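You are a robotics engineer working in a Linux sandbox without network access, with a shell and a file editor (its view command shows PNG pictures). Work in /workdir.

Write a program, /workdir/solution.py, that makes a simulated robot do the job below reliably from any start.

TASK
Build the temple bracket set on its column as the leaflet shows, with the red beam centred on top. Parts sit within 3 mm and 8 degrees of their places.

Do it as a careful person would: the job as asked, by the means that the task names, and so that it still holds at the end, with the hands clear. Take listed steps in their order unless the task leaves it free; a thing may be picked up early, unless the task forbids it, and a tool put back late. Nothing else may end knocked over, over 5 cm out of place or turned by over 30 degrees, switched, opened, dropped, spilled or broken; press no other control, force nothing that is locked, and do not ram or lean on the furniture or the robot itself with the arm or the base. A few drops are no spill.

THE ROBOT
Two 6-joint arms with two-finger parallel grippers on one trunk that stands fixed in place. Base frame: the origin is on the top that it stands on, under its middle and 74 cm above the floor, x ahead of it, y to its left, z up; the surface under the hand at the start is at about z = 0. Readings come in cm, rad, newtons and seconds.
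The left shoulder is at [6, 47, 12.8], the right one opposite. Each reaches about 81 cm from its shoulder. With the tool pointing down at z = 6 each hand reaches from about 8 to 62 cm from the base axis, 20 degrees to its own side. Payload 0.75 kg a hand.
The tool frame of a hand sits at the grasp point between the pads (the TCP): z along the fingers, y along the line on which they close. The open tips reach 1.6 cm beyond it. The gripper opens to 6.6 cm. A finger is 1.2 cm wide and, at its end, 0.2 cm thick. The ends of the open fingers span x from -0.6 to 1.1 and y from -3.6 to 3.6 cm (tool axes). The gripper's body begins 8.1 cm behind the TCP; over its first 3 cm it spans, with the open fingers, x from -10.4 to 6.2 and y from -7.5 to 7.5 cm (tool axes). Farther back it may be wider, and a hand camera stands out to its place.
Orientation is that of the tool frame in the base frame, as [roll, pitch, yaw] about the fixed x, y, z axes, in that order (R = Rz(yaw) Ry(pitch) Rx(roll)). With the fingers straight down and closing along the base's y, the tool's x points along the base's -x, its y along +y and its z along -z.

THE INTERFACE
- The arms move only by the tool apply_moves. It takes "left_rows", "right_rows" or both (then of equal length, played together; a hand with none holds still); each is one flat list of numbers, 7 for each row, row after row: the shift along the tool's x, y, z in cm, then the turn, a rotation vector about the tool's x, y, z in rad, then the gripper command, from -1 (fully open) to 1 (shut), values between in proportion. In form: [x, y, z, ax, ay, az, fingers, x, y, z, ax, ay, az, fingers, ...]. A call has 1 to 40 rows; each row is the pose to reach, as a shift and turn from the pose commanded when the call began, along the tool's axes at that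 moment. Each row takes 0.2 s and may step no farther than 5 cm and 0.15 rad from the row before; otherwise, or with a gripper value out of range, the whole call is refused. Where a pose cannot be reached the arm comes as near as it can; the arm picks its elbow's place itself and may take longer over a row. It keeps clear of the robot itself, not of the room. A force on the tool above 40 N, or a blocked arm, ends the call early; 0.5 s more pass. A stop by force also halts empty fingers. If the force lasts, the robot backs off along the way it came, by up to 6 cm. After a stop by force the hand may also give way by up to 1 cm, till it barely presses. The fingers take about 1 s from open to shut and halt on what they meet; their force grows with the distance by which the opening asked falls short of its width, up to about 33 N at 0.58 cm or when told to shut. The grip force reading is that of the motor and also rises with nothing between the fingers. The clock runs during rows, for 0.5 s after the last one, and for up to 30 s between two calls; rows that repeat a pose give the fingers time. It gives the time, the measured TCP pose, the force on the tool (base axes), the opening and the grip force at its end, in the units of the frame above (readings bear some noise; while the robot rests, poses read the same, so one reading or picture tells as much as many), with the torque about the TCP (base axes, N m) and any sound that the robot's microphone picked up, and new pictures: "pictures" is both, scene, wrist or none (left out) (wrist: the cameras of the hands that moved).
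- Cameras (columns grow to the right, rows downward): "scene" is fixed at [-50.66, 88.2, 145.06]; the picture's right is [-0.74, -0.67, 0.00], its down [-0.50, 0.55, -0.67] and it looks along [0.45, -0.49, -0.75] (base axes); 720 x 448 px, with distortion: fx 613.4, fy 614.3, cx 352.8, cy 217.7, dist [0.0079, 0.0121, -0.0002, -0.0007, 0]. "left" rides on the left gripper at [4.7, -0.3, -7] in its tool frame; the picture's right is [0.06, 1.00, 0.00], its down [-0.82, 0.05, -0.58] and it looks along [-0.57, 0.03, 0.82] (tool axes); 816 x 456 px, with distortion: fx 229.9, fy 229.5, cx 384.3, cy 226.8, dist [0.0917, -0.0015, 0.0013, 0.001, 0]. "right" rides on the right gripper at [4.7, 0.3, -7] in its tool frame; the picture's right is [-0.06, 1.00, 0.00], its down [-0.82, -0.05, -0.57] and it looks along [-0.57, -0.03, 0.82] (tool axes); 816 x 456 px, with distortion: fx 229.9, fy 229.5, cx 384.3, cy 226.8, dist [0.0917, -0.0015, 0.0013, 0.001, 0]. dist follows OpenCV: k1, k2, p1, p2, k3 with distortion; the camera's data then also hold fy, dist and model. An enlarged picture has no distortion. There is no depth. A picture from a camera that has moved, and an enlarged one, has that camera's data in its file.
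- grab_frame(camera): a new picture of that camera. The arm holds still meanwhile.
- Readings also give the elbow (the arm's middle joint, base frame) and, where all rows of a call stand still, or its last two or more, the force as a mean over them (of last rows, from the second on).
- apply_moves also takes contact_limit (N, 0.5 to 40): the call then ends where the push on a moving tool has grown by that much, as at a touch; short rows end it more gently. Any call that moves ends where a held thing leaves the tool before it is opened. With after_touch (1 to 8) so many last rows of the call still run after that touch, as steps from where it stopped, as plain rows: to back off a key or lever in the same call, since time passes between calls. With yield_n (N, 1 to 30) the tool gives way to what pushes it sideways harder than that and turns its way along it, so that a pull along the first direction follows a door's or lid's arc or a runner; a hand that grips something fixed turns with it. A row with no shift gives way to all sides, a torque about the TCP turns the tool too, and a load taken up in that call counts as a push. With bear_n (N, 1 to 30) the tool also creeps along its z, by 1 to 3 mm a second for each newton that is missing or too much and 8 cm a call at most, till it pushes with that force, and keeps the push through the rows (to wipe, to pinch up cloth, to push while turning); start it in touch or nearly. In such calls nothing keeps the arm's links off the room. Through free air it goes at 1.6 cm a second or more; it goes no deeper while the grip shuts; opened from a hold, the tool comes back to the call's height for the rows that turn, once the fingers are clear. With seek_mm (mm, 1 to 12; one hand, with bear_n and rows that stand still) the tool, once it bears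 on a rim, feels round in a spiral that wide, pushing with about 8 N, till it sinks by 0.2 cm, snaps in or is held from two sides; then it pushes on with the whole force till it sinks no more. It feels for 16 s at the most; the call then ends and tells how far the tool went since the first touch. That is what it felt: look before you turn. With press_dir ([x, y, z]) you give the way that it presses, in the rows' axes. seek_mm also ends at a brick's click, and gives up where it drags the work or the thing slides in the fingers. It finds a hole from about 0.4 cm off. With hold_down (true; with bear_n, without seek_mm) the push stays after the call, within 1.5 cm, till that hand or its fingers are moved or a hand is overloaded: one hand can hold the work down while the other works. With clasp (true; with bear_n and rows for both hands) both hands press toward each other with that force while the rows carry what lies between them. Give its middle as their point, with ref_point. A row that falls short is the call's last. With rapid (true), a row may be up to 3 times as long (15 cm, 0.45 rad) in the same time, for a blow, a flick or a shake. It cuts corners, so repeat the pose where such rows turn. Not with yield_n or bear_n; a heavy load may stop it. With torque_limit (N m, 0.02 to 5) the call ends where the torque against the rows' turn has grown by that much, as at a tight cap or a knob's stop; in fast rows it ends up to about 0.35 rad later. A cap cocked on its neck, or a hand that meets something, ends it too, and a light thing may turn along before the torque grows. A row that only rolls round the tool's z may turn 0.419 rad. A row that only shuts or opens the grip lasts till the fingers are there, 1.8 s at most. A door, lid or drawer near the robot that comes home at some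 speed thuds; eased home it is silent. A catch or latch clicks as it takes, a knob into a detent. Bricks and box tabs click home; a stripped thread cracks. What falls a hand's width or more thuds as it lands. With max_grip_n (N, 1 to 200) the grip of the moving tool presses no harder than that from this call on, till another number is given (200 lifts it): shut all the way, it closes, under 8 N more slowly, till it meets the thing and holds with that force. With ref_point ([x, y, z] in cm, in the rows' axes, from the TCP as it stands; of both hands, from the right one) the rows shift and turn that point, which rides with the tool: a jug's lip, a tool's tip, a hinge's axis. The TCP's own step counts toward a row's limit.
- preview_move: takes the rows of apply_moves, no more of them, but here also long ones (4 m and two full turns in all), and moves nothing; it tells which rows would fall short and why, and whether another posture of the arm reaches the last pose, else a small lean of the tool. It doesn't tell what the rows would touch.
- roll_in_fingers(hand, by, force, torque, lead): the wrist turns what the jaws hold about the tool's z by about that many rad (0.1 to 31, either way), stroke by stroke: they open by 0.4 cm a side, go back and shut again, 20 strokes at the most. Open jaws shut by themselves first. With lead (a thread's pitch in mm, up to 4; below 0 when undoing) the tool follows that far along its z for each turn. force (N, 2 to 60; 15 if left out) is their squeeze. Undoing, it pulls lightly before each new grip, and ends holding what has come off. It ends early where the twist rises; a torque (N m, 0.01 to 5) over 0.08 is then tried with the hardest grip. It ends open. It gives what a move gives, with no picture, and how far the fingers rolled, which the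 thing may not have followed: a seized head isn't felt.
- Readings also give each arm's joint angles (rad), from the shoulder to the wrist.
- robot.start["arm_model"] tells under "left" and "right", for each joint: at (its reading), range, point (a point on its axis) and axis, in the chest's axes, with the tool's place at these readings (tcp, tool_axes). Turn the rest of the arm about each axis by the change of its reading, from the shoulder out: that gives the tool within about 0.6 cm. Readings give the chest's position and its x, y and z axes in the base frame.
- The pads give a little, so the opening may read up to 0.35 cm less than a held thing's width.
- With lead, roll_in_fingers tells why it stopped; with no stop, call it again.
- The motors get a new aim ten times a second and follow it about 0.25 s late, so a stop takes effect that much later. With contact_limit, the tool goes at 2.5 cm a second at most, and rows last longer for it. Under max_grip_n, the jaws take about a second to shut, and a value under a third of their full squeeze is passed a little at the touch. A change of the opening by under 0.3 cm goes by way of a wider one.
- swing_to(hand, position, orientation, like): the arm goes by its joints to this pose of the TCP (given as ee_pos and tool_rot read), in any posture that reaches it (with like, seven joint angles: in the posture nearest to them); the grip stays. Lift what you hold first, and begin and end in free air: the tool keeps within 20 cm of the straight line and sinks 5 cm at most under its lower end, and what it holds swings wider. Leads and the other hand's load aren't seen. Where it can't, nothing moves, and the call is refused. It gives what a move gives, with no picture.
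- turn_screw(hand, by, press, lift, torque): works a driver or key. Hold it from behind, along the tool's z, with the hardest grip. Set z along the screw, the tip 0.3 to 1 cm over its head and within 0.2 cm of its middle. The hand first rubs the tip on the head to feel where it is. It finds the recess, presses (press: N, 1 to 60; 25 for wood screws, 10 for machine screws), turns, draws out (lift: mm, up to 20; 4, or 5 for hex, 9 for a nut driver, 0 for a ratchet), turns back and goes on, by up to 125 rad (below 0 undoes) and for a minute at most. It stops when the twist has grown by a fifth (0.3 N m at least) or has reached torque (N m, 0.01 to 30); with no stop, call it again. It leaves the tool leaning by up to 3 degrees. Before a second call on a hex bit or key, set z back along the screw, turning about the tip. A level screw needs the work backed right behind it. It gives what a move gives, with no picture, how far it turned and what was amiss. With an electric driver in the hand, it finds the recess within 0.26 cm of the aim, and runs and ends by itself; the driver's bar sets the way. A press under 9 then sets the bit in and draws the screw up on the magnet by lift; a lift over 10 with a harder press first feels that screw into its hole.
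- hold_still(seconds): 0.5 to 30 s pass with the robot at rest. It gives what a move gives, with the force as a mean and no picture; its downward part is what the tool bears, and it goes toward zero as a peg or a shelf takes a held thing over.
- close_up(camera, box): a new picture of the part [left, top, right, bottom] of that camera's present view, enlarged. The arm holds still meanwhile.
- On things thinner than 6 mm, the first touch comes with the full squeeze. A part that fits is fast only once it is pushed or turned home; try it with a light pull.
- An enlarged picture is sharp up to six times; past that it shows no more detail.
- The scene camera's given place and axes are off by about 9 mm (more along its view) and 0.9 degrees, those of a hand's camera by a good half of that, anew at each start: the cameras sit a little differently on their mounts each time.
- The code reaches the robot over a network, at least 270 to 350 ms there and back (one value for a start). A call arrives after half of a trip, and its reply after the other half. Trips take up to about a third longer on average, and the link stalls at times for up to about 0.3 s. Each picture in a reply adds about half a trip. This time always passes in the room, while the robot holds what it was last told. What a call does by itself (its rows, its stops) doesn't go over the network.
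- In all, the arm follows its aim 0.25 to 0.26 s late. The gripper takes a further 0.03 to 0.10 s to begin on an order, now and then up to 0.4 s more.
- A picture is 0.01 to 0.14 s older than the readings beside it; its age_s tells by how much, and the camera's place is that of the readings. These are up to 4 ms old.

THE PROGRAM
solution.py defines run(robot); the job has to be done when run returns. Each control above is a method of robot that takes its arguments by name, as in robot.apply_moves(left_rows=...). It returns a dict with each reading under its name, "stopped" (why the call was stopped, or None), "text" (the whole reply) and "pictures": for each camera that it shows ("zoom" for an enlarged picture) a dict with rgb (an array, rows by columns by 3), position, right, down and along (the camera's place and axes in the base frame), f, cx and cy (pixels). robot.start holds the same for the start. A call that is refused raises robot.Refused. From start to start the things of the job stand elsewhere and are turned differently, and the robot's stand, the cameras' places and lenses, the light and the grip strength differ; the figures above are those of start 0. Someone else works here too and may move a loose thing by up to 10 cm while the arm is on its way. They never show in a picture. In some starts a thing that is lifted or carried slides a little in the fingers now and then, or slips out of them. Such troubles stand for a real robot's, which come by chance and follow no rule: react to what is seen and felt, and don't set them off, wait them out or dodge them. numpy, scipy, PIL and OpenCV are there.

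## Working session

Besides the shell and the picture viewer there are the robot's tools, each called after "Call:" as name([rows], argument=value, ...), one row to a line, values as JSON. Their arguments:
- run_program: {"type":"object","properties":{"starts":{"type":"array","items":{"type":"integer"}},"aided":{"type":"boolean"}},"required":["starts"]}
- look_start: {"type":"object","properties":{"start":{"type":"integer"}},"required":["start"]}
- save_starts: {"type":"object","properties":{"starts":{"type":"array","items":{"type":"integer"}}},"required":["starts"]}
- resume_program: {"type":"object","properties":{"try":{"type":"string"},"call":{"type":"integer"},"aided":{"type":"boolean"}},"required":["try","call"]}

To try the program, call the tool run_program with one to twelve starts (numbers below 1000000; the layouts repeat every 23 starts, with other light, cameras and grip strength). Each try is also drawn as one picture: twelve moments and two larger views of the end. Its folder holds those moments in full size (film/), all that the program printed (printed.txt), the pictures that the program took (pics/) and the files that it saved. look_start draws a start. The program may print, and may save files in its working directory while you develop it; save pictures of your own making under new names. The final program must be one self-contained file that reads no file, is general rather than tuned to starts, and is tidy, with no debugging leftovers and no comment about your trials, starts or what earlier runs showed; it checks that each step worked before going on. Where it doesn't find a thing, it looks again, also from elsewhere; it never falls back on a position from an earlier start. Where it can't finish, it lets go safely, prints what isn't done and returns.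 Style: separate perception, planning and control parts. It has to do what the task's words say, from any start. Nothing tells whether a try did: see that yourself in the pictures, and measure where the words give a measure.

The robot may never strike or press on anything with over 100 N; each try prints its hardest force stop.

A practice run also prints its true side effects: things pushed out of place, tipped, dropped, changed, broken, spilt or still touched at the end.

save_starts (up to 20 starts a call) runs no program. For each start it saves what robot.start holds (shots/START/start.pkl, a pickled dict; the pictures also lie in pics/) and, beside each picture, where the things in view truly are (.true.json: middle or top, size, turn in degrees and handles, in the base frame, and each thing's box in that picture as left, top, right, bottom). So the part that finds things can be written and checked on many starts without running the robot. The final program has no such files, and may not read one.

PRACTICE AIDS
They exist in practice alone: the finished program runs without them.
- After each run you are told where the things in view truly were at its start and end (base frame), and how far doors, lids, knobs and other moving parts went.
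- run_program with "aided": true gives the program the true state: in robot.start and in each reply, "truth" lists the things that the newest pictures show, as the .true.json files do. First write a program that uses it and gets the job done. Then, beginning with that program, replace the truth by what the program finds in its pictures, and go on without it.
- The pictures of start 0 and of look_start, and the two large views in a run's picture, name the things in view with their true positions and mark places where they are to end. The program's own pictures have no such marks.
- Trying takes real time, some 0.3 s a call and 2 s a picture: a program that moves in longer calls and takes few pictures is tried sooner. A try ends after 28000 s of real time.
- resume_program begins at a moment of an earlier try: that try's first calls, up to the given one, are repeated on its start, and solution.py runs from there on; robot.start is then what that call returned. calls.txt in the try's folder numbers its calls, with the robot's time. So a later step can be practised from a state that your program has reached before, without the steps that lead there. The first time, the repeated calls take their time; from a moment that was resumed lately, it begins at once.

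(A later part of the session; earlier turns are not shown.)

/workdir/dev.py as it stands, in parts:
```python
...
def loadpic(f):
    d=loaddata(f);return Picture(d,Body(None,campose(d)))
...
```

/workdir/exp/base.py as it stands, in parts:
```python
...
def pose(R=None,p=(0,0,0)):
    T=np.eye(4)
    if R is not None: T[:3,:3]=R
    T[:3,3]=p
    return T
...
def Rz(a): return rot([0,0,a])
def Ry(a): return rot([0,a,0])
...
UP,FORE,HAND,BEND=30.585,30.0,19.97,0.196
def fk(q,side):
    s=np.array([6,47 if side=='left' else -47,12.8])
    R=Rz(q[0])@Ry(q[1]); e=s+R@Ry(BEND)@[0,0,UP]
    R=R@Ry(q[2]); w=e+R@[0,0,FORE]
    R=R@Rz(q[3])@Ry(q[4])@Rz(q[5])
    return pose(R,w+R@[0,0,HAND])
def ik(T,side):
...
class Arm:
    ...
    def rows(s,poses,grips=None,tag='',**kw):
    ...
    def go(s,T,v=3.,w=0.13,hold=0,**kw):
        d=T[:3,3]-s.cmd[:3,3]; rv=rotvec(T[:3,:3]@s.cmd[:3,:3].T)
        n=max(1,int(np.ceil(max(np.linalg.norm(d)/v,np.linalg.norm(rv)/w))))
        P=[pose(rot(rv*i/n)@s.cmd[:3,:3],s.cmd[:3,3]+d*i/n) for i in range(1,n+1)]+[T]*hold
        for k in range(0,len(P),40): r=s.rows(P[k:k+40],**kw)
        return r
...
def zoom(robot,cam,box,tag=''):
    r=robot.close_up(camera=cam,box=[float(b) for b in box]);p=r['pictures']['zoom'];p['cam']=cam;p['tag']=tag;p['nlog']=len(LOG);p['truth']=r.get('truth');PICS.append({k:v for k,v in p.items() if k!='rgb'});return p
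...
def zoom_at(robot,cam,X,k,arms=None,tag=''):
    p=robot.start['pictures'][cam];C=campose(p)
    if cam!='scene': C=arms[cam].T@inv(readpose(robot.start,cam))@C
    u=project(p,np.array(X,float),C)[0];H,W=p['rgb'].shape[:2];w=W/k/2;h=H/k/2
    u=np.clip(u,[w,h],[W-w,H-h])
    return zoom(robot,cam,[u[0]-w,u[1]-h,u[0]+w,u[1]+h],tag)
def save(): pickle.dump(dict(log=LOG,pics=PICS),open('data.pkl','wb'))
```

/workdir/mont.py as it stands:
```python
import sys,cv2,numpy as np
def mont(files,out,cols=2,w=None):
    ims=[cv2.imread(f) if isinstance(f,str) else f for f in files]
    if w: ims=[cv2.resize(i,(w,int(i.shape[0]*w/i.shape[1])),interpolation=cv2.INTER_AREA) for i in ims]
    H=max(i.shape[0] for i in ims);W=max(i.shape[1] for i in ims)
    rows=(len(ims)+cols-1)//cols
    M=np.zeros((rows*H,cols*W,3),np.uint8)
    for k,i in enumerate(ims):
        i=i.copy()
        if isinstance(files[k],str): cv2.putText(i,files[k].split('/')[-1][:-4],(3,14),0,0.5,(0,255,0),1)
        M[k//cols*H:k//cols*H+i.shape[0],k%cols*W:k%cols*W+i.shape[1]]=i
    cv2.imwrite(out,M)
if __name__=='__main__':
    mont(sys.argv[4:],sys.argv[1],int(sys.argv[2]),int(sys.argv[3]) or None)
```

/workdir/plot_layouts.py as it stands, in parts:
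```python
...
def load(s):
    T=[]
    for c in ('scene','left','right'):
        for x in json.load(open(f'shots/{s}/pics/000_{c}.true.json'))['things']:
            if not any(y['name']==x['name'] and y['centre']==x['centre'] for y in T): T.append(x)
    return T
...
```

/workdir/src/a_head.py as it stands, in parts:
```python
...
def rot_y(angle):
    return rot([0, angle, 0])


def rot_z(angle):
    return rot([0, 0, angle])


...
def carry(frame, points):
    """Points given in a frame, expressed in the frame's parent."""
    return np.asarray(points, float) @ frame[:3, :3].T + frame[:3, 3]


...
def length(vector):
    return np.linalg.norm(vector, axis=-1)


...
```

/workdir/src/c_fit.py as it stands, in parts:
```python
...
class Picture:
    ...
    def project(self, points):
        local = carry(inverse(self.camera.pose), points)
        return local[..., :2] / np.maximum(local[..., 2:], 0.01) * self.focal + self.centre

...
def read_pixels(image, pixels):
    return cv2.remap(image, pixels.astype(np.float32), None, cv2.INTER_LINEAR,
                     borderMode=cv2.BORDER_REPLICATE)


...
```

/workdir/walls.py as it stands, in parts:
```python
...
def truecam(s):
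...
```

View /workdir/v/a.png

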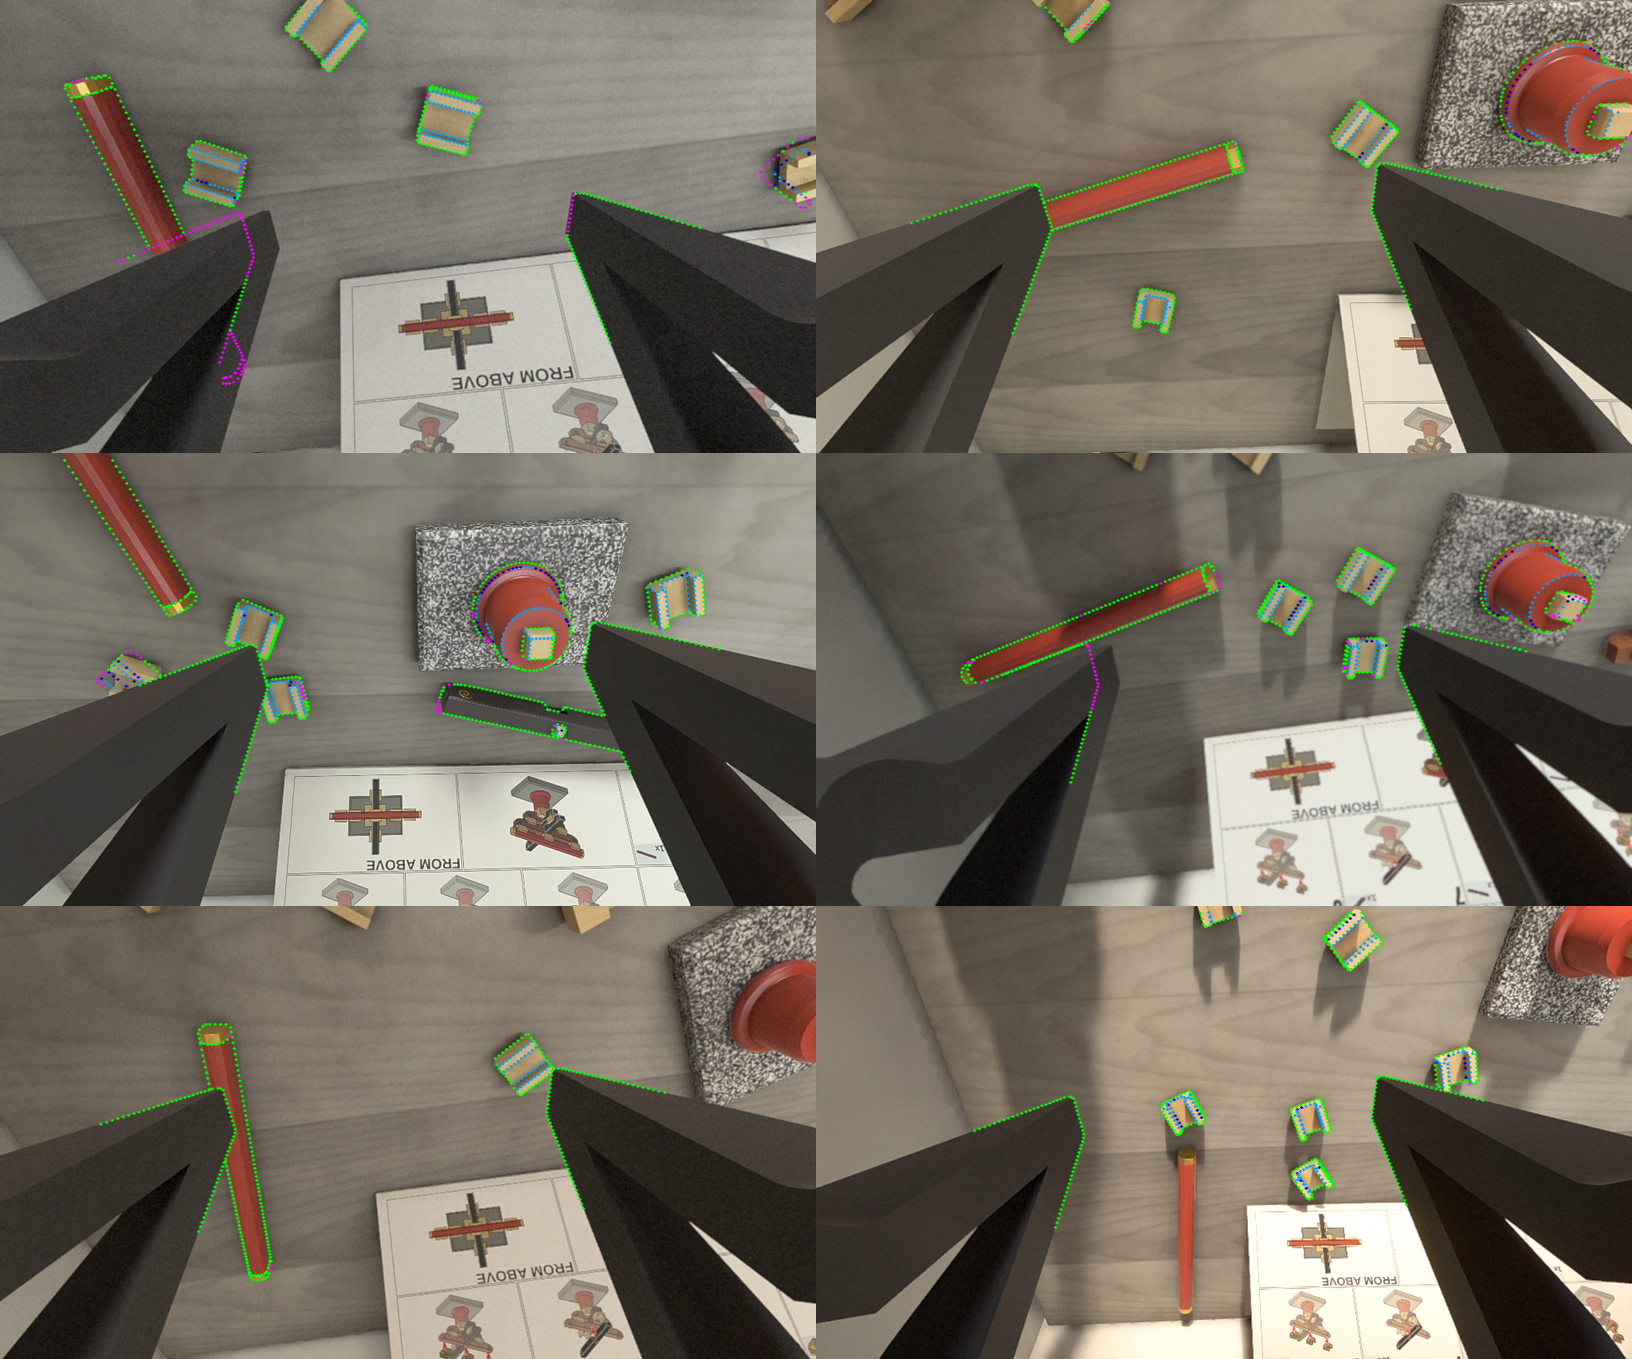

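```bash
cd /workdir && cat > src/f_kin.py <<'E'
# ======================================================================
# Planning: kinematics
# ======================================================================

SIDES = ("left", "right")
SHOULDER = {"left": np.array([6, 47, 12.8]), "right": np.array([6, -47, 12.8])}
UPPER_ARM, FOREARM, HAND, BEND = 30.585, 30.0, 19.97, 0.196
LOWEST = np.array([-3.0, -1.7, 0.1, -2.9, 0.15, -2.95])
HIGHEST = np.array([3.0, 1.17, 3.0, 2.9, 2.12, 2.95])
FULL_OPENING = 6.6
DOWN = np.diag([-1.0, 1.0, -1.0])


def links(side, joints):
    """Elbows, wrists and tool poses for rows of joint angles."""
    waist, shoulder, elbow = np.transpose(joints)[:3]
    upper = Rotation.from_euler("ZY", np.c_[waist, shoulder + BEND])
    fore = Rotation.from_euler("ZY", np.c_[waist, shoulder + elbow])
    hand = (fore * Rotation.from_euler("ZYZ", np.asarray(joints)[:, 3:])).as_matrix()
    elbows = SHOULDER[side] + upper.apply(UPPER_ARM * UP)
    wrists = elbows + fore.apply(FOREARM * UP)
    tools = np.tile(np.eye(4), (len(hand), 1, 1))
    tools[:, :3, :3], tools[:, :3, 3] = hand, wrists + HAND * hand[:, :, 2]
    return elbows, wrists, tools


def tool_at(side, joints):
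    return links(side, [joints])[2][0]


def stretch(side, tool):
    """Distance from the shoulder to the wrist."""
    return length(tool[:3, 3] - HAND * tool[:3, 2] - SHOULDER[side])


def joints_for(side, tool):
    """Joint angles for a tool pose, elbow up. Out of reach, the arm points straight at it."""
    wrist = tool[:3, 3] - HAND * tool[:3, 2] - SHOULDER[side]
    span = np.clip(length(wrist), 1, UPPER_ARM + FOREARM - 1e-3)
    lift = np.arccos((UPPER_ARM ** 2 + span ** 2 - FOREARM ** 2) / (2 * UPPER_ARM * span))
    fold = np.arccos((UPPER_ARM ** 2 + FOREARM ** 2 - span ** 2) / (2 * UPPER_ARM * FOREARM))
    waist = np.arctan2(wrist[1], wrist[0])
    shoulder = np.arctan2(length(wrist[:2]), wrist[2]) - lift - BEND
    elbow = np.pi - fold + BEND
    rest = (rot_z(waist) @ rot_y(shoulder + elbow)).T @ tool[:3, :3]
    return np.array([waist, shoulder, elbow, np.arctan2(rest[1, 2], rest[0, 2]),
                     np.arccos(np.clip(rest[2, 2], -1, 1)), np.arctan2(rest[2, 1], -rest[2, 0])])


E
cat > exp/e5.py <<'E'
def run(robot):
    R=Arm(robot,'right');L=Arm(robot,'left');arms={'right':R,'left':L}
    p=robot.start['pictures']['scene'];X=np.array([33,-24,22.])
    v=X+[5,-5,7]-p['position'];v/=np.linalg.norm(v);z=np.array([0,0,-1.]);z-=v*(v@z);z/=np.linalg.norm(z)
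    R.go(pose(DOWN,[33,-28,24]),v=4)
    for x in (np.cross(v,z),-v,np.cross(-v,z)):
        T=pose(np.array([x,np.cross(z,x),z]).T,X);q=ik(T,'right');print(np.round(q,2))
        if abs(q[5])<2.9:
            q0=ik(R.cmd,'right');n=int(np.abs(q-q0).sum()/.09)+1
            for k in range(0,n,40): R.rows([fk(q0+(q-q0)*(i+1)/n,'right') for i in range(k,min(n,k+40))])
            zoom_at(robot,'scene',X-z*11,3.4,tag='hand')
    for side,A,sg in(('right',R,1),('left',L,-1)):
      for r,zz,tl in ((28,17,0),(42,17,0),(53,17,.1),(60,19,.5)):
        a=sg*(1.0 if side=='right' else .9)
        T=pose(Rz(a)@Ry(-tl)@DOWN,[6+r*np.cos(a),-47*sg+r*np.sin(a),zz]);A.go(T,v=4);q=ik(T,side)
        for k,d in enumerate((-.05,0,.008,.016,.024,-.024,-.032,-.04)):
            A.go(fk(q+d*np.array([.5,1,-.5,.5,-.5,.5]),side),tag=f'{r} {k}')
    save()
E
cat exp/base.py exp/e5.py > solution.py; python3 - <<'E'
from dev import *
for s in range(0,23,3):
    st=pickle.load(open(f'shots/{s}/start.pkl','rb'))
    for side in SIDES:
        T=pose(st[side+'_ee_pos'],Rotation.from_euler('xyz',st[side+'_tool_rot']).as_matrix())
        q=np.array(st[side+'_joint angles'])[[0,1,3,4,5,6]]*([-1,1,1,-1,1,-1] if side=='left' else 1)
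        print(s,side,T[:3,3],'%.4f %.3f'%(abs(joints_for(side,T)-q).max(),abs(tool_at(side,q)-T).max()),end=' | ')
    print()
E
```

```text
0 left [28.82  3.56 26.58] 0.0020 0.043 | 0 right [ 40.07 -27.07  22.74] 0.0012 0.022 | 
3 left [39.56 47.04 20.43] 0.0016 0.040 | 3 right [ 35.66 -43.32  31.52] 0.0015 0.044 | 
6 left [39.67 47.04 26.58] 0.0015 0.041 | 6 right [ 33.27 -25.43  27.12] 0.0010 0.036 | 
9 left [34.85  6.44 22.56] 0.0020 0.057 | 9 right [ 30.15 -18.69  29.08] 0.0015 0.024 | 
12 left [39.54 46.97 20.43] 0.0016 0.008 | 12 right [ 26.28 -32.62  35.35] 0.0027 0.031 | 
15 left [35.27  3.56 22.49] 0.0016 0.012 | 15 right [ 27.75 -21.96  31.53] 0.0024 0.061 | 
18 left [39.57 46.99 20.41] 0.0022 0.024 | 18 right [ 35.19 -39.78  31.29] 0.0012 0.037 | 
21 left [39.58 47.02 24.93] 0.0016 0.047 | 21 right [ 31.2  -33.01  25.42] 0.0024 0.052 | 
```

Call:
run_program(starts=[5,13])

```text
start 5: the program ran to its end; ended at 109 s after 79 calls; force stops 0; side effects: none; picture: runs/008_start5/film.png
truly, at the start (base frame, cm): stone-footed column middle [35.3, -10.7, 4.5], turned -102.0 degrees; large bearing block middle [21.5, -16.5, 1.8], turned 21.0 degrees; short reddish arm middle [13.5, 19.8, 1.6], turned 145.0 degrees; short black arm middle [26.1, 7.9, 1.6], turned 50.0 degrees; long reddish arm middle [34.7, 22.5, 1.6], turned -90.0 degrees; long black arm middle [42.1, 17.0, 1.6], turned -107.0 degrees; small bearing block middle [13.5, -12.1, 1.2], turned 29.0 degrees; small bearing block middle [20.3, -8.7, 1.2], turned -89.0 degrees; small bearing block middle [38.2, -22.0, 1.2], turned -90.0 degrees; small bearing block middle [30.4, -40.8, 1.2], turned 15.0 degrees; small bearing block middle [38.3, -37.9, 1.2], turned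 123.0 degrees; small bearing block middle [24.8, -43.2, 1.2], turned 58.0 degrees; small bearing block middle [49.8, -36.4, 1.2], turned -162.0 degrees; eave beam middle [47.3, -11.9, 1.2], turned 98.0 degrees; lattice panel middle [39.8, 49.2, 6.5], turned 0.0 degrees; plain panel middle [39.8, 44.8, 6.5], turned 0.0 degrees
truly, at the end (base frame, cm): stone-footed column middle [35.3, -10.7, 4.5], turned -102.0 degrees; large bearing block middle [21.5, -16.5, 1.8], turned 21.0 degrees; short reddish arm middle [13.5, 19.8, 1.6], turned 145.0 degrees; short black arm middle [26.1, 7.9, 1.6], turned 50.0 degrees; long reddish arm middle [34.7, 22.5, 1.6], turned -90.0 degrees; long black arm middle [42.1, 17.0, 1.6], turned -107.0 degrees; small bearing block middle [13.5, -12.1, 1.2], turned 29.0 degrees; small bearing block middle [20.3, -8.7, 1.2], turned -89.0 degrees; small bearing block middle [38.2, -22.0, 1.2], turned -90.0 degrees; small bearing block middle [30.4, -40.8, 1.2], turned 15.0 degrees; small bearing block middle [38.3, -37.9, 1.2], turned 123.0 degrees; small bearing block middle [24.8, -43.2, 1.2], turned 58.0 degrees; small bearing block middle [49.8, -36.4, 1.2], turned -162.0 degrees; eave beam middle [47.3, -11.9, 1.2], turned 98.0 degrees; leaflet middle [63.8, -10.0, 13.3], turned -92.0 degrees; leaf halo middle [39.8, 40.2, 6.6], turned 0.0 degrees
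[0.37 0.05 1.68 0.63 1.62 2.82]
[0.37 0.05 1.68 0.63 1.62 1.25]
[ 0.37  0.05  1.68  0.63  1.62 -0.33]

start 13: the program ran to its end; ended at 104 s after 79 calls; force stops 0; side effects: none; picture: runs/008_start13/film.png
truly, at the start (base frame, cm): stone-footed column middle [18.1, -8.0, 4.5], turned -27.0 degrees; large bearing block middle [14.7, 7.6, 1.8], turned 6.0 degrees; short reddish arm middle [28.8, 11.7, 1.6], turned -61.0 degrees; short black arm middle [9.7, 22.2, 1.6], turned 175.0 degrees; long reddish arm middle [48.5, 21.6, 1.6], turned 121.0 degrees; long black arm middle [34.0, -12.8, 1.6], turned 102.0 degrees; small bearing block middle [34.4, -41.3, 1.2], turned -31.0 degrees; small bearing block middle [46.9, -20.4, 1.2], turned -71.0 degrees; small bearing block middle [26.9, -38.0, 1.2], turned 6.0 degrees; small bearing block middle [32.0, -55.6, 1.2], turned -30.0 degrees; small bearing block middle [25.3, -24.0, 1.2], turned 70.0 degrees; small bearing block middle [32.3, -31.1, 1.2], turned -144.0 degrees; small bearing block middle [43.0, -10.9, 1.2], turned 43.0 degrees; eave beam middle [43.7, -47.9, 1.2], turned 107.0 degrees; arch panel middle [39.8, 48.6, 6.5], turned 0.0 degrees; lattice panel middle [39.8, 44.2, 6.5], turned 0.0 degrees
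truly, at the end (base frame, cm): stone-footed column middle [18.1, -8.0, 4.5], turned -27.0 degrees; large bearing block middle [14.7, 7.6, 1.8], turned 6.0 degrees; short reddish arm middle [28.8, 11.7, 1.6], turned -61.0 degrees; short black arm middle [9.7, 22.2, 1.6], turned 175.0 degrees; long reddish arm middle [48.5, 21.6, 1.6], turned 121.0 degrees; long black arm middle [34.0, -12.8, 1.6], turned 102.0 degrees; small bearing block middle [34.4, -41.3, 1.2], turned -31.0 degrees; small bearing block middle [46.9, -20.4, 1.2], turned -71.0 degrees; small bearing block middle [26.9, -38.0, 1.2], turned 6.0 degrees; small bearing block middle [32.0, -55.6, 1.2], turned -30.0 degrees; small bearing block middle [25.3, -24.0, 1.2], turned 70.0 degrees; small bearing block middle [32.3, -31.1, 1.2], turned -144.0 degrees; small bearing block middle [43.0, -10.9, 1.2], turned 43.0 degrees; eave beam middle [43.7, -47.9, 1.2], turned 107.0 degrees; leaflet middle [62.7, -18.3, 13.3], turned -89.0 degrees; leaf halo middle [39.8, 35.2, 6.6], turned 0.0 degrees
[0.36 0.06 1.68 0.64 1.64 2.79]
[0.36 0.06 1.68 0.64 1.64 1.22]
[ 0.36  0.06  1.68  0.64  1.64 -0.35]
```

```bash
cd /workdir && cat > an2.py <<'E'
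from dev import *
from walls import truecam
ims=[]
for s in (5,13):
    D=pickle.load(open(f'runs/008_start{s}/data.pkl','rb'))
    if s==5:
      C=truecam(s)[1]
      for f,p in list(zip(sorted(glob.glob(f'runs/008_start{s}/pics/*zoom.png')),D['pics'])):
        pic=loadpic(f);pic.camera.local=C;T=D['log'][p['nlog']-1]['T']
        ax=0 if abs(T[:3,0]@C[:3,2])<.5 else 1;S=16
        a=np.arange(-16*S,12*S)/S;z=np.arange(-28*S,5*S)/S
        G=np.zeros((len(z),len(a),3));G[...,ax]=a;G[...,2]=z[:,None]
        o=np.ascontiguousarray((255*(read_pixels(pic.rgb,pic.project(carry(T,G)))[...,::-1]/255)**.6).astype(np.uint8))
        for i in range(-16,12,2):
            for j in range(-28,5,2): cv2.circle(o,((i+16)*S,(j+28)*S),2 if i%10==0 and j%10==0 else 1,(0,0,255) if i==0 or j%10==0 else (0,255,255),-1)
        ims.append(o)
    for side in SIDES:
      for r in (28,42,53,60):
        E=[e for e in D['log'] if e['side']==side and e['tag'].startswith(f'{r} ')]
        E=[e for i,e in enumerate(E) if i+1==len(E) or E[i+1]['tag']!=e['tag']]
        L=np.array([joints_for(side,e['cmd'])-joints_for(side,e['T']) for e in E])*1000
        if s==5 or r==42: print(s,side[0],r,' | '.join(' '.join('%.0f'%v for v in L[:,j]) for j in range(6)))
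mont(ims,'v/a.png',3)
E
python3 an2.py
```

```text
5 l 28 -1 5 7 8 6 3 2 4 | -22 2 2 7 9 -16 -17 -17 | 9 -6 -6 -9 -11 3 5 5 | -14 -8 -7 -10 -7 -16 -14 -13 | 4 -8 -8 1 -1 8 5 5 | -1 9 13 10 8 -1 5 7
5 l 42 3 8 8 5 7 2 3 3 | -32 5 1 3 -1 -33 -33 -31 | 7 -11 -6 -7 -3 7 8 6 | -18 -9 -12 -8 -11 -17 -19 -18 | 6 -3 -6 -7 -10 5 2 6 | -2 7 9 6 7 0 1 -1
5 l 53 -20 -0 2 6 10 -6 -7 -10 | 100 147 154 161 168 125 118 114 | -190 -211 -216 -219 -222 -199 -195 -194 | -17 -8 -5 -1 3 -8 -12 -10 | 31 23 29 26 22 18 14 13 | 35 23 13 17 21 44 53 55
5 l 60 -14 10 14 17 21 0 -3 -7 | 83 133 141 148 158 109 102 95 | -152 -180 -186 -188 -195 -163 -159 -155 | -14 1 4 9 13 -0 -4 -8 | -186 -195 -191 -194 -195 -203 -204 -201 | 49 61 62 63 67 67 68 64
5 r 28 -11 -8 -7 -7 -5 -9 -11 -8 | -17 10 4 6 6 -25 -21 -21 | -2 -15 -11 -12 -13 7 4 2 | 10 20 20 22 15 11 12 8 | 10 -5 -5 -5 -3 2 3 5 | -12 -15 -12 -12 -8 -15 -13 -8
5 r 42 -10 -2 -4 -2 -3 -8 -10 -6 | -35 1 1 0 3 -33 -32 -34 | 6 -10 -10 -10 -12 1 1 4 | 12 18 20 15 18 8 13 9 | 4 -5 -6 -2 -3 9 7 6 | -17 -4 -6 -3 -3 -10 -14 -10
5 r 53 -6 -0 -3 0 -1 -5 -6 -5 | -50 0 -1 1 1 -43 -44 -48 | 14 -15 -11 -14 -12 4 5 11 | 10 18 22 17 20 8 13 8 | -3 2 1 2 -1 7 3 0 | -7 -1 -2 1 0 -4 -4 -3
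5 r 60 -5 -4 -1 -3 -2 -6 -5 -2 | -45 -6 0 -2 -7 -46 -45 -47 | 7 -4 -10 -10 0 6 9 11 | 6 20 16 20 17 13 10 6 | 3 -7 -3 -5 -10 4 1 -0 | -3 -3 -1 -4 -3 -4 -2 2
13 l 42 6 6 8 8 5 1 3 3 | -38 -3 -6 -2 2 -37 -35 -31 | 17 4 4 2 -3 12 12 4 | -19 -6 -9 -11 -7 -16 -19 -19 | -1 -12 -11 -3 -2 -1 -1 4 | 11 6 7 9 7 1 3 3
13 r 42 -6 1 0 3 2 -3 -4 -2 | -31 5 2 1 6 -30 -28 -32 | 5 -7 -4 -4 -7 5 4 9 | 2 9 11 6 8 -1 4 1 | 7 -4 -5 -4 -1 6 5 1 | -11 -2 -4 0 -1 -6 -6 -6
```

View /workdir/v/a.png

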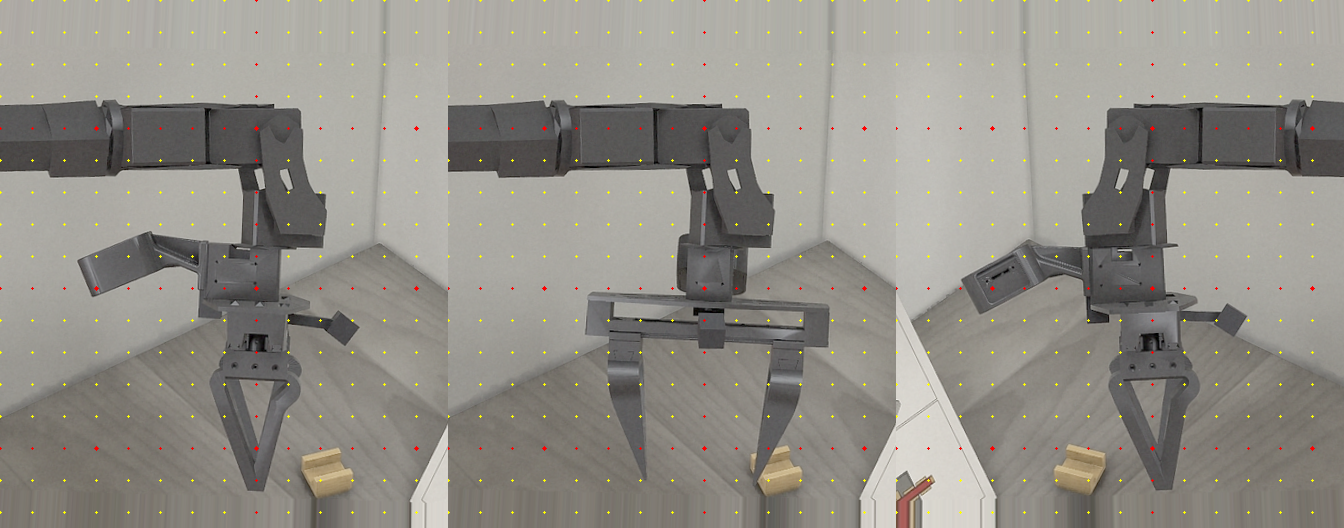

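```bash
cd /workdir && python3 - <<'E'
from dev import *
for s in (5,13):
    D=pickle.load(open(f'runs/008_start{s}/data.pkl','rb'))
    for side,r in (('right',28),('right',42),('right',53),('right',60),('left',28),('left',42)):
        E=[e for e in D['log'] if e['side']==side and e['tag'].startswith(f'{r} ')]
        E=[e for i,e in enumerate(E) if i+1==len(E) or E[i+1]['tag']!=e['tag']]
        R=rot_z(joints_for(side,E[1]['cmd'])[0])
        L=np.array([(e['T']-e['cmd'])[:3,3]@R for e in E])*10
        print(s,side[0],r,' | '.join(' '.join('%5.1f'%v for v in L[:,j]) for j in range(3)))
D=pickle.load(open(f'runs/004_start7/data.pkl','rb'))
print([ (e['tag'],) for e in D['log']][::6])
E
```

```text
5 r 28   2.4  -5.3  -4.0  -4.3  -4.3   3.2   2.8   2.6 |   0.9  -1.6  -1.8  -2.3  -1.8   0.3   0.7   0.4 |  -5.1  -1.3  -2.2  -1.6  -2.0  -5.0  -4.5  -4.9
5 r 42   4.0  -3.4  -3.5  -2.8  -3.7   3.4   3.3   3.8 |   1.4  -2.6  -2.2  -1.9  -2.5   1.9   1.4   0.4 | -12.7  -2.5  -2.3  -2.8  -2.3 -13.2 -12.7 -12.8
5 r 53   4.5  -2.4  -1.7  -2.2  -2.5   3.9   3.4   4.2 |   0.9  -3.3  -2.8  -3.6  -3.3   1.0   0.7   0.7 | -21.5  -4.6  -4.1  -3.8  -3.3 -21.0 -21.5 -21.4
5 r 60   4.9  -1.6  -2.3  -2.6  -1.4   4.5   4.5   4.7 |   1.6  -0.9  -2.2  -1.8  -2.2   1.4   0.9  -0.2 | -23.7  -5.7  -4.1  -5.5  -5.1 -24.6 -23.4 -23.9
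5 l 28   4.1  -3.3  -3.2  -2.6  -3.6   3.2   3.2   3.2 |   3.0   0.2  -0.5  -0.4  -0.4   2.2   2.1   1.5 |  -3.5  -1.1  -1.1  -0.8  -0.5  -3.5  -3.2  -3.1
5 l 42   4.4  -3.5  -2.6  -3.2  -2.6   4.0   3.8   4.0 |   2.2  -1.5  -1.2  -0.6  -0.8   2.4   2.5   2.4 | -11.1  -1.1  -1.4  -0.8  -1.1 -11.5 -11.5 -10.9
13 r 28   4.5  -4.2  -4.5  -4.4  -3.8   4.6   2.4   3.5 |   0.2  -1.1  -1.6  -1.2  -1.5   0.1  -0.3  -0.2 |  -2.1   0.1  -0.2  -0.0   0.3  -1.4  -2.4  -2.3
13 r 42   4.1  -2.8  -2.1  -1.8  -2.1   3.7   3.3   3.8 |   1.8  -2.0  -2.2  -2.6  -2.4   1.4   0.8   0.7 | -11.1  -0.2  -0.3  -0.8   0.5 -10.8 -10.4 -10.8
13 r 53   4.9  -3.4  -2.5  -1.7  -2.1   4.8   3.9   2.9 |   2.3  -2.1  -2.0  -2.4  -2.0   2.2   1.9   1.6 | -19.2  -0.6  -1.6  -1.5  -1.3 -19.2 -19.0 -18.0
13 r 60   1.7  -5.0  -3.8  -3.0  -3.6   2.0   1.5   2.1 |   1.8  -3.0  -2.8  -3.1  -3.9  -0.6  -0.4   0.5 | -18.5  -1.9  -2.1  -1.7  -0.2 -22.6 -21.5 -21.2
13 l 28   3.0  -4.8  -4.2  -3.7  -3.2   3.5   3.4   2.5 |   3.0  -0.6  -0.4   0.1  -0.6   2.1   1.1   1.2 |  -1.1   2.1   1.7   1.1   0.5  -3.2  -3.0  -3.4
13 l 42   5.8  -1.3  -0.9  -0.1  -1.3   4.3   4.1   3.2 |   1.2  -1.2  -1.7  -1.1  -1.0   2.9   2.4   2.3 | -10.3  -0.2  -1.3  -0.1   0.2 -11.9 -11.3 -11.5
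[('go',), ('j0',), ('j0',), ('j0',), ('j0',), ('j1',), ('j1',), ('j1',), ('j2',), ('j2',), ('j2',), ('j2',), ('j3',), ('j3',), ('j3',), ('j3',), ('j4',), ('j4',), ('j4',), ('j5',), ('j5',), ('j5',), ('j5',), ('far',), ('far',)]
```

```bash
cd /workdir && python3 - <<'E'
from dev import *
for s in (6,7):
  D=pickle.load(open(f'runs/004_start{s}/data.pkl','rb'))
  for tag in ('j1','j5'):
    E=[e for e in D['log'] if e['tag']==tag]
    Q=np.array([joints_for('right',e['T']) for e in E]);C=np.array([joints_for('right',e['cmd']) for e in E])
    print(s,tag,'std',(Q-Q[0]).std(0)*1000)
    Q2=Q.copy();Q2[:,1]=Q[0,1];P=links('right',Q2)[2][:,:3,3]@rot_z(Q[0,0])*10;P-=P[0]
    print(' rad',' '.join('%.1f'%v for v in P[:,0]));print(' tan',' '.join('%.1f'%v for v in P[:,1]))
    if tag=='j1': print(' c1',' '.join('%.0f'%v for v in (C-C[0])[:,1]*1000));print(' q1',' '.join('%.0f'%v for v in (Q-C[0])[:,1]*1000))
E
```

```text
6 j1 std [0.74 7.61 3.84 0.93 3.79 0.44]
 rad 0.0 0.4 0.6 0.5 0.5 -0.4 -0.2 -0.0 -0.3 0.1 0.1 0.6 0.6 0.6 1.2 1.2 0.8 1.2 1.4 1.5 1.3 1.3
 tan 0.0 0.3 0.3 0.3 0.4 0.2 0.3 0.4 0.5 0.5 0.6 0.7 0.7 0.7 0.8 0.8 0.7 1.5 1.3 1.3 1.4 1.4
 c1 0 4 8 12 16 20 24 20 16 12 8 4 0 -4 -8 -12 -16 -20 -16 -12 -8 -4
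 q1 -6 -5 1 4 4 12 17 17 18 18 18 17 17 18 17 17 16 7 7 7 7 7
6 j5 std [ 0.35  0.64  1.19  2.34  2.12 31.45]
 rad 0.0 0.2 0.3 1.1 0.4 0.5 0.6 -0.1 -0.0 0.2 0.4 0.6 -0.2 0.2 0.4 -0.3 -0.0 0.3 0.4 -0.2 -0.3 -0.1
 tan 0.0 0.1 0.0 0.1 0.1 0.1 0.2 0.1 1.2 1.2 1.1 1.0 1.0 1.0 0.9 0.8 0.9 0.9 1.0 0.9 0.9 1.0
7 j1 std [0.93 8.23 1.55 1.41 1.71 0.91]
 rad 0.0 0.1 0.5 0.3 0.2 0.3 -0.0 -0.0 -0.1 -0.0 0.0 0.2 0.2 0.1 -0.0 -0.0 0.4 0.4 0.7 0.7 0.7 0.7
 tan 0.0 -0.0 0.0 0.2 0.2 0.3 0.5 0.9 1.0 0.9 1.0 1.0 1.0 0.6 0.4 1.0 1.2 1.2 1.2 1.6 1.8 1.8
 c1 0 4 8 12 16 20 24 20 16 12 8 4 0 -4 -8 -12 -16 -20 -16 -12 -8 -4
 q1 -0 5 5 5 12 15 24 26 25 26 26 27 26 26 24 24 20 20 20 20 20 18
7 j5 std [ 0.64  0.76  2.05  1.81  2.88 32.26]
 rad 0.0 -0.0 0.1 0.1 -0.4 -0.4 -0.6 -0.7 -0.7 -0.7 -0.7 -0.7 -0.7 -1.5 -1.4 -1.2 -1.2 -1.1 -1.1 -1.0 -1.0 -1.1
 tan 0.0 0.0 -0.0 -0.0 0.2 -0.9 -0.9 -0.9 -0.9 -0.9 -0.9 -0.9 -0.9 -0.5 -0.5 -0.5 -0.5 -0.6 -0.7 -0.8 -0.8 -1.0
```

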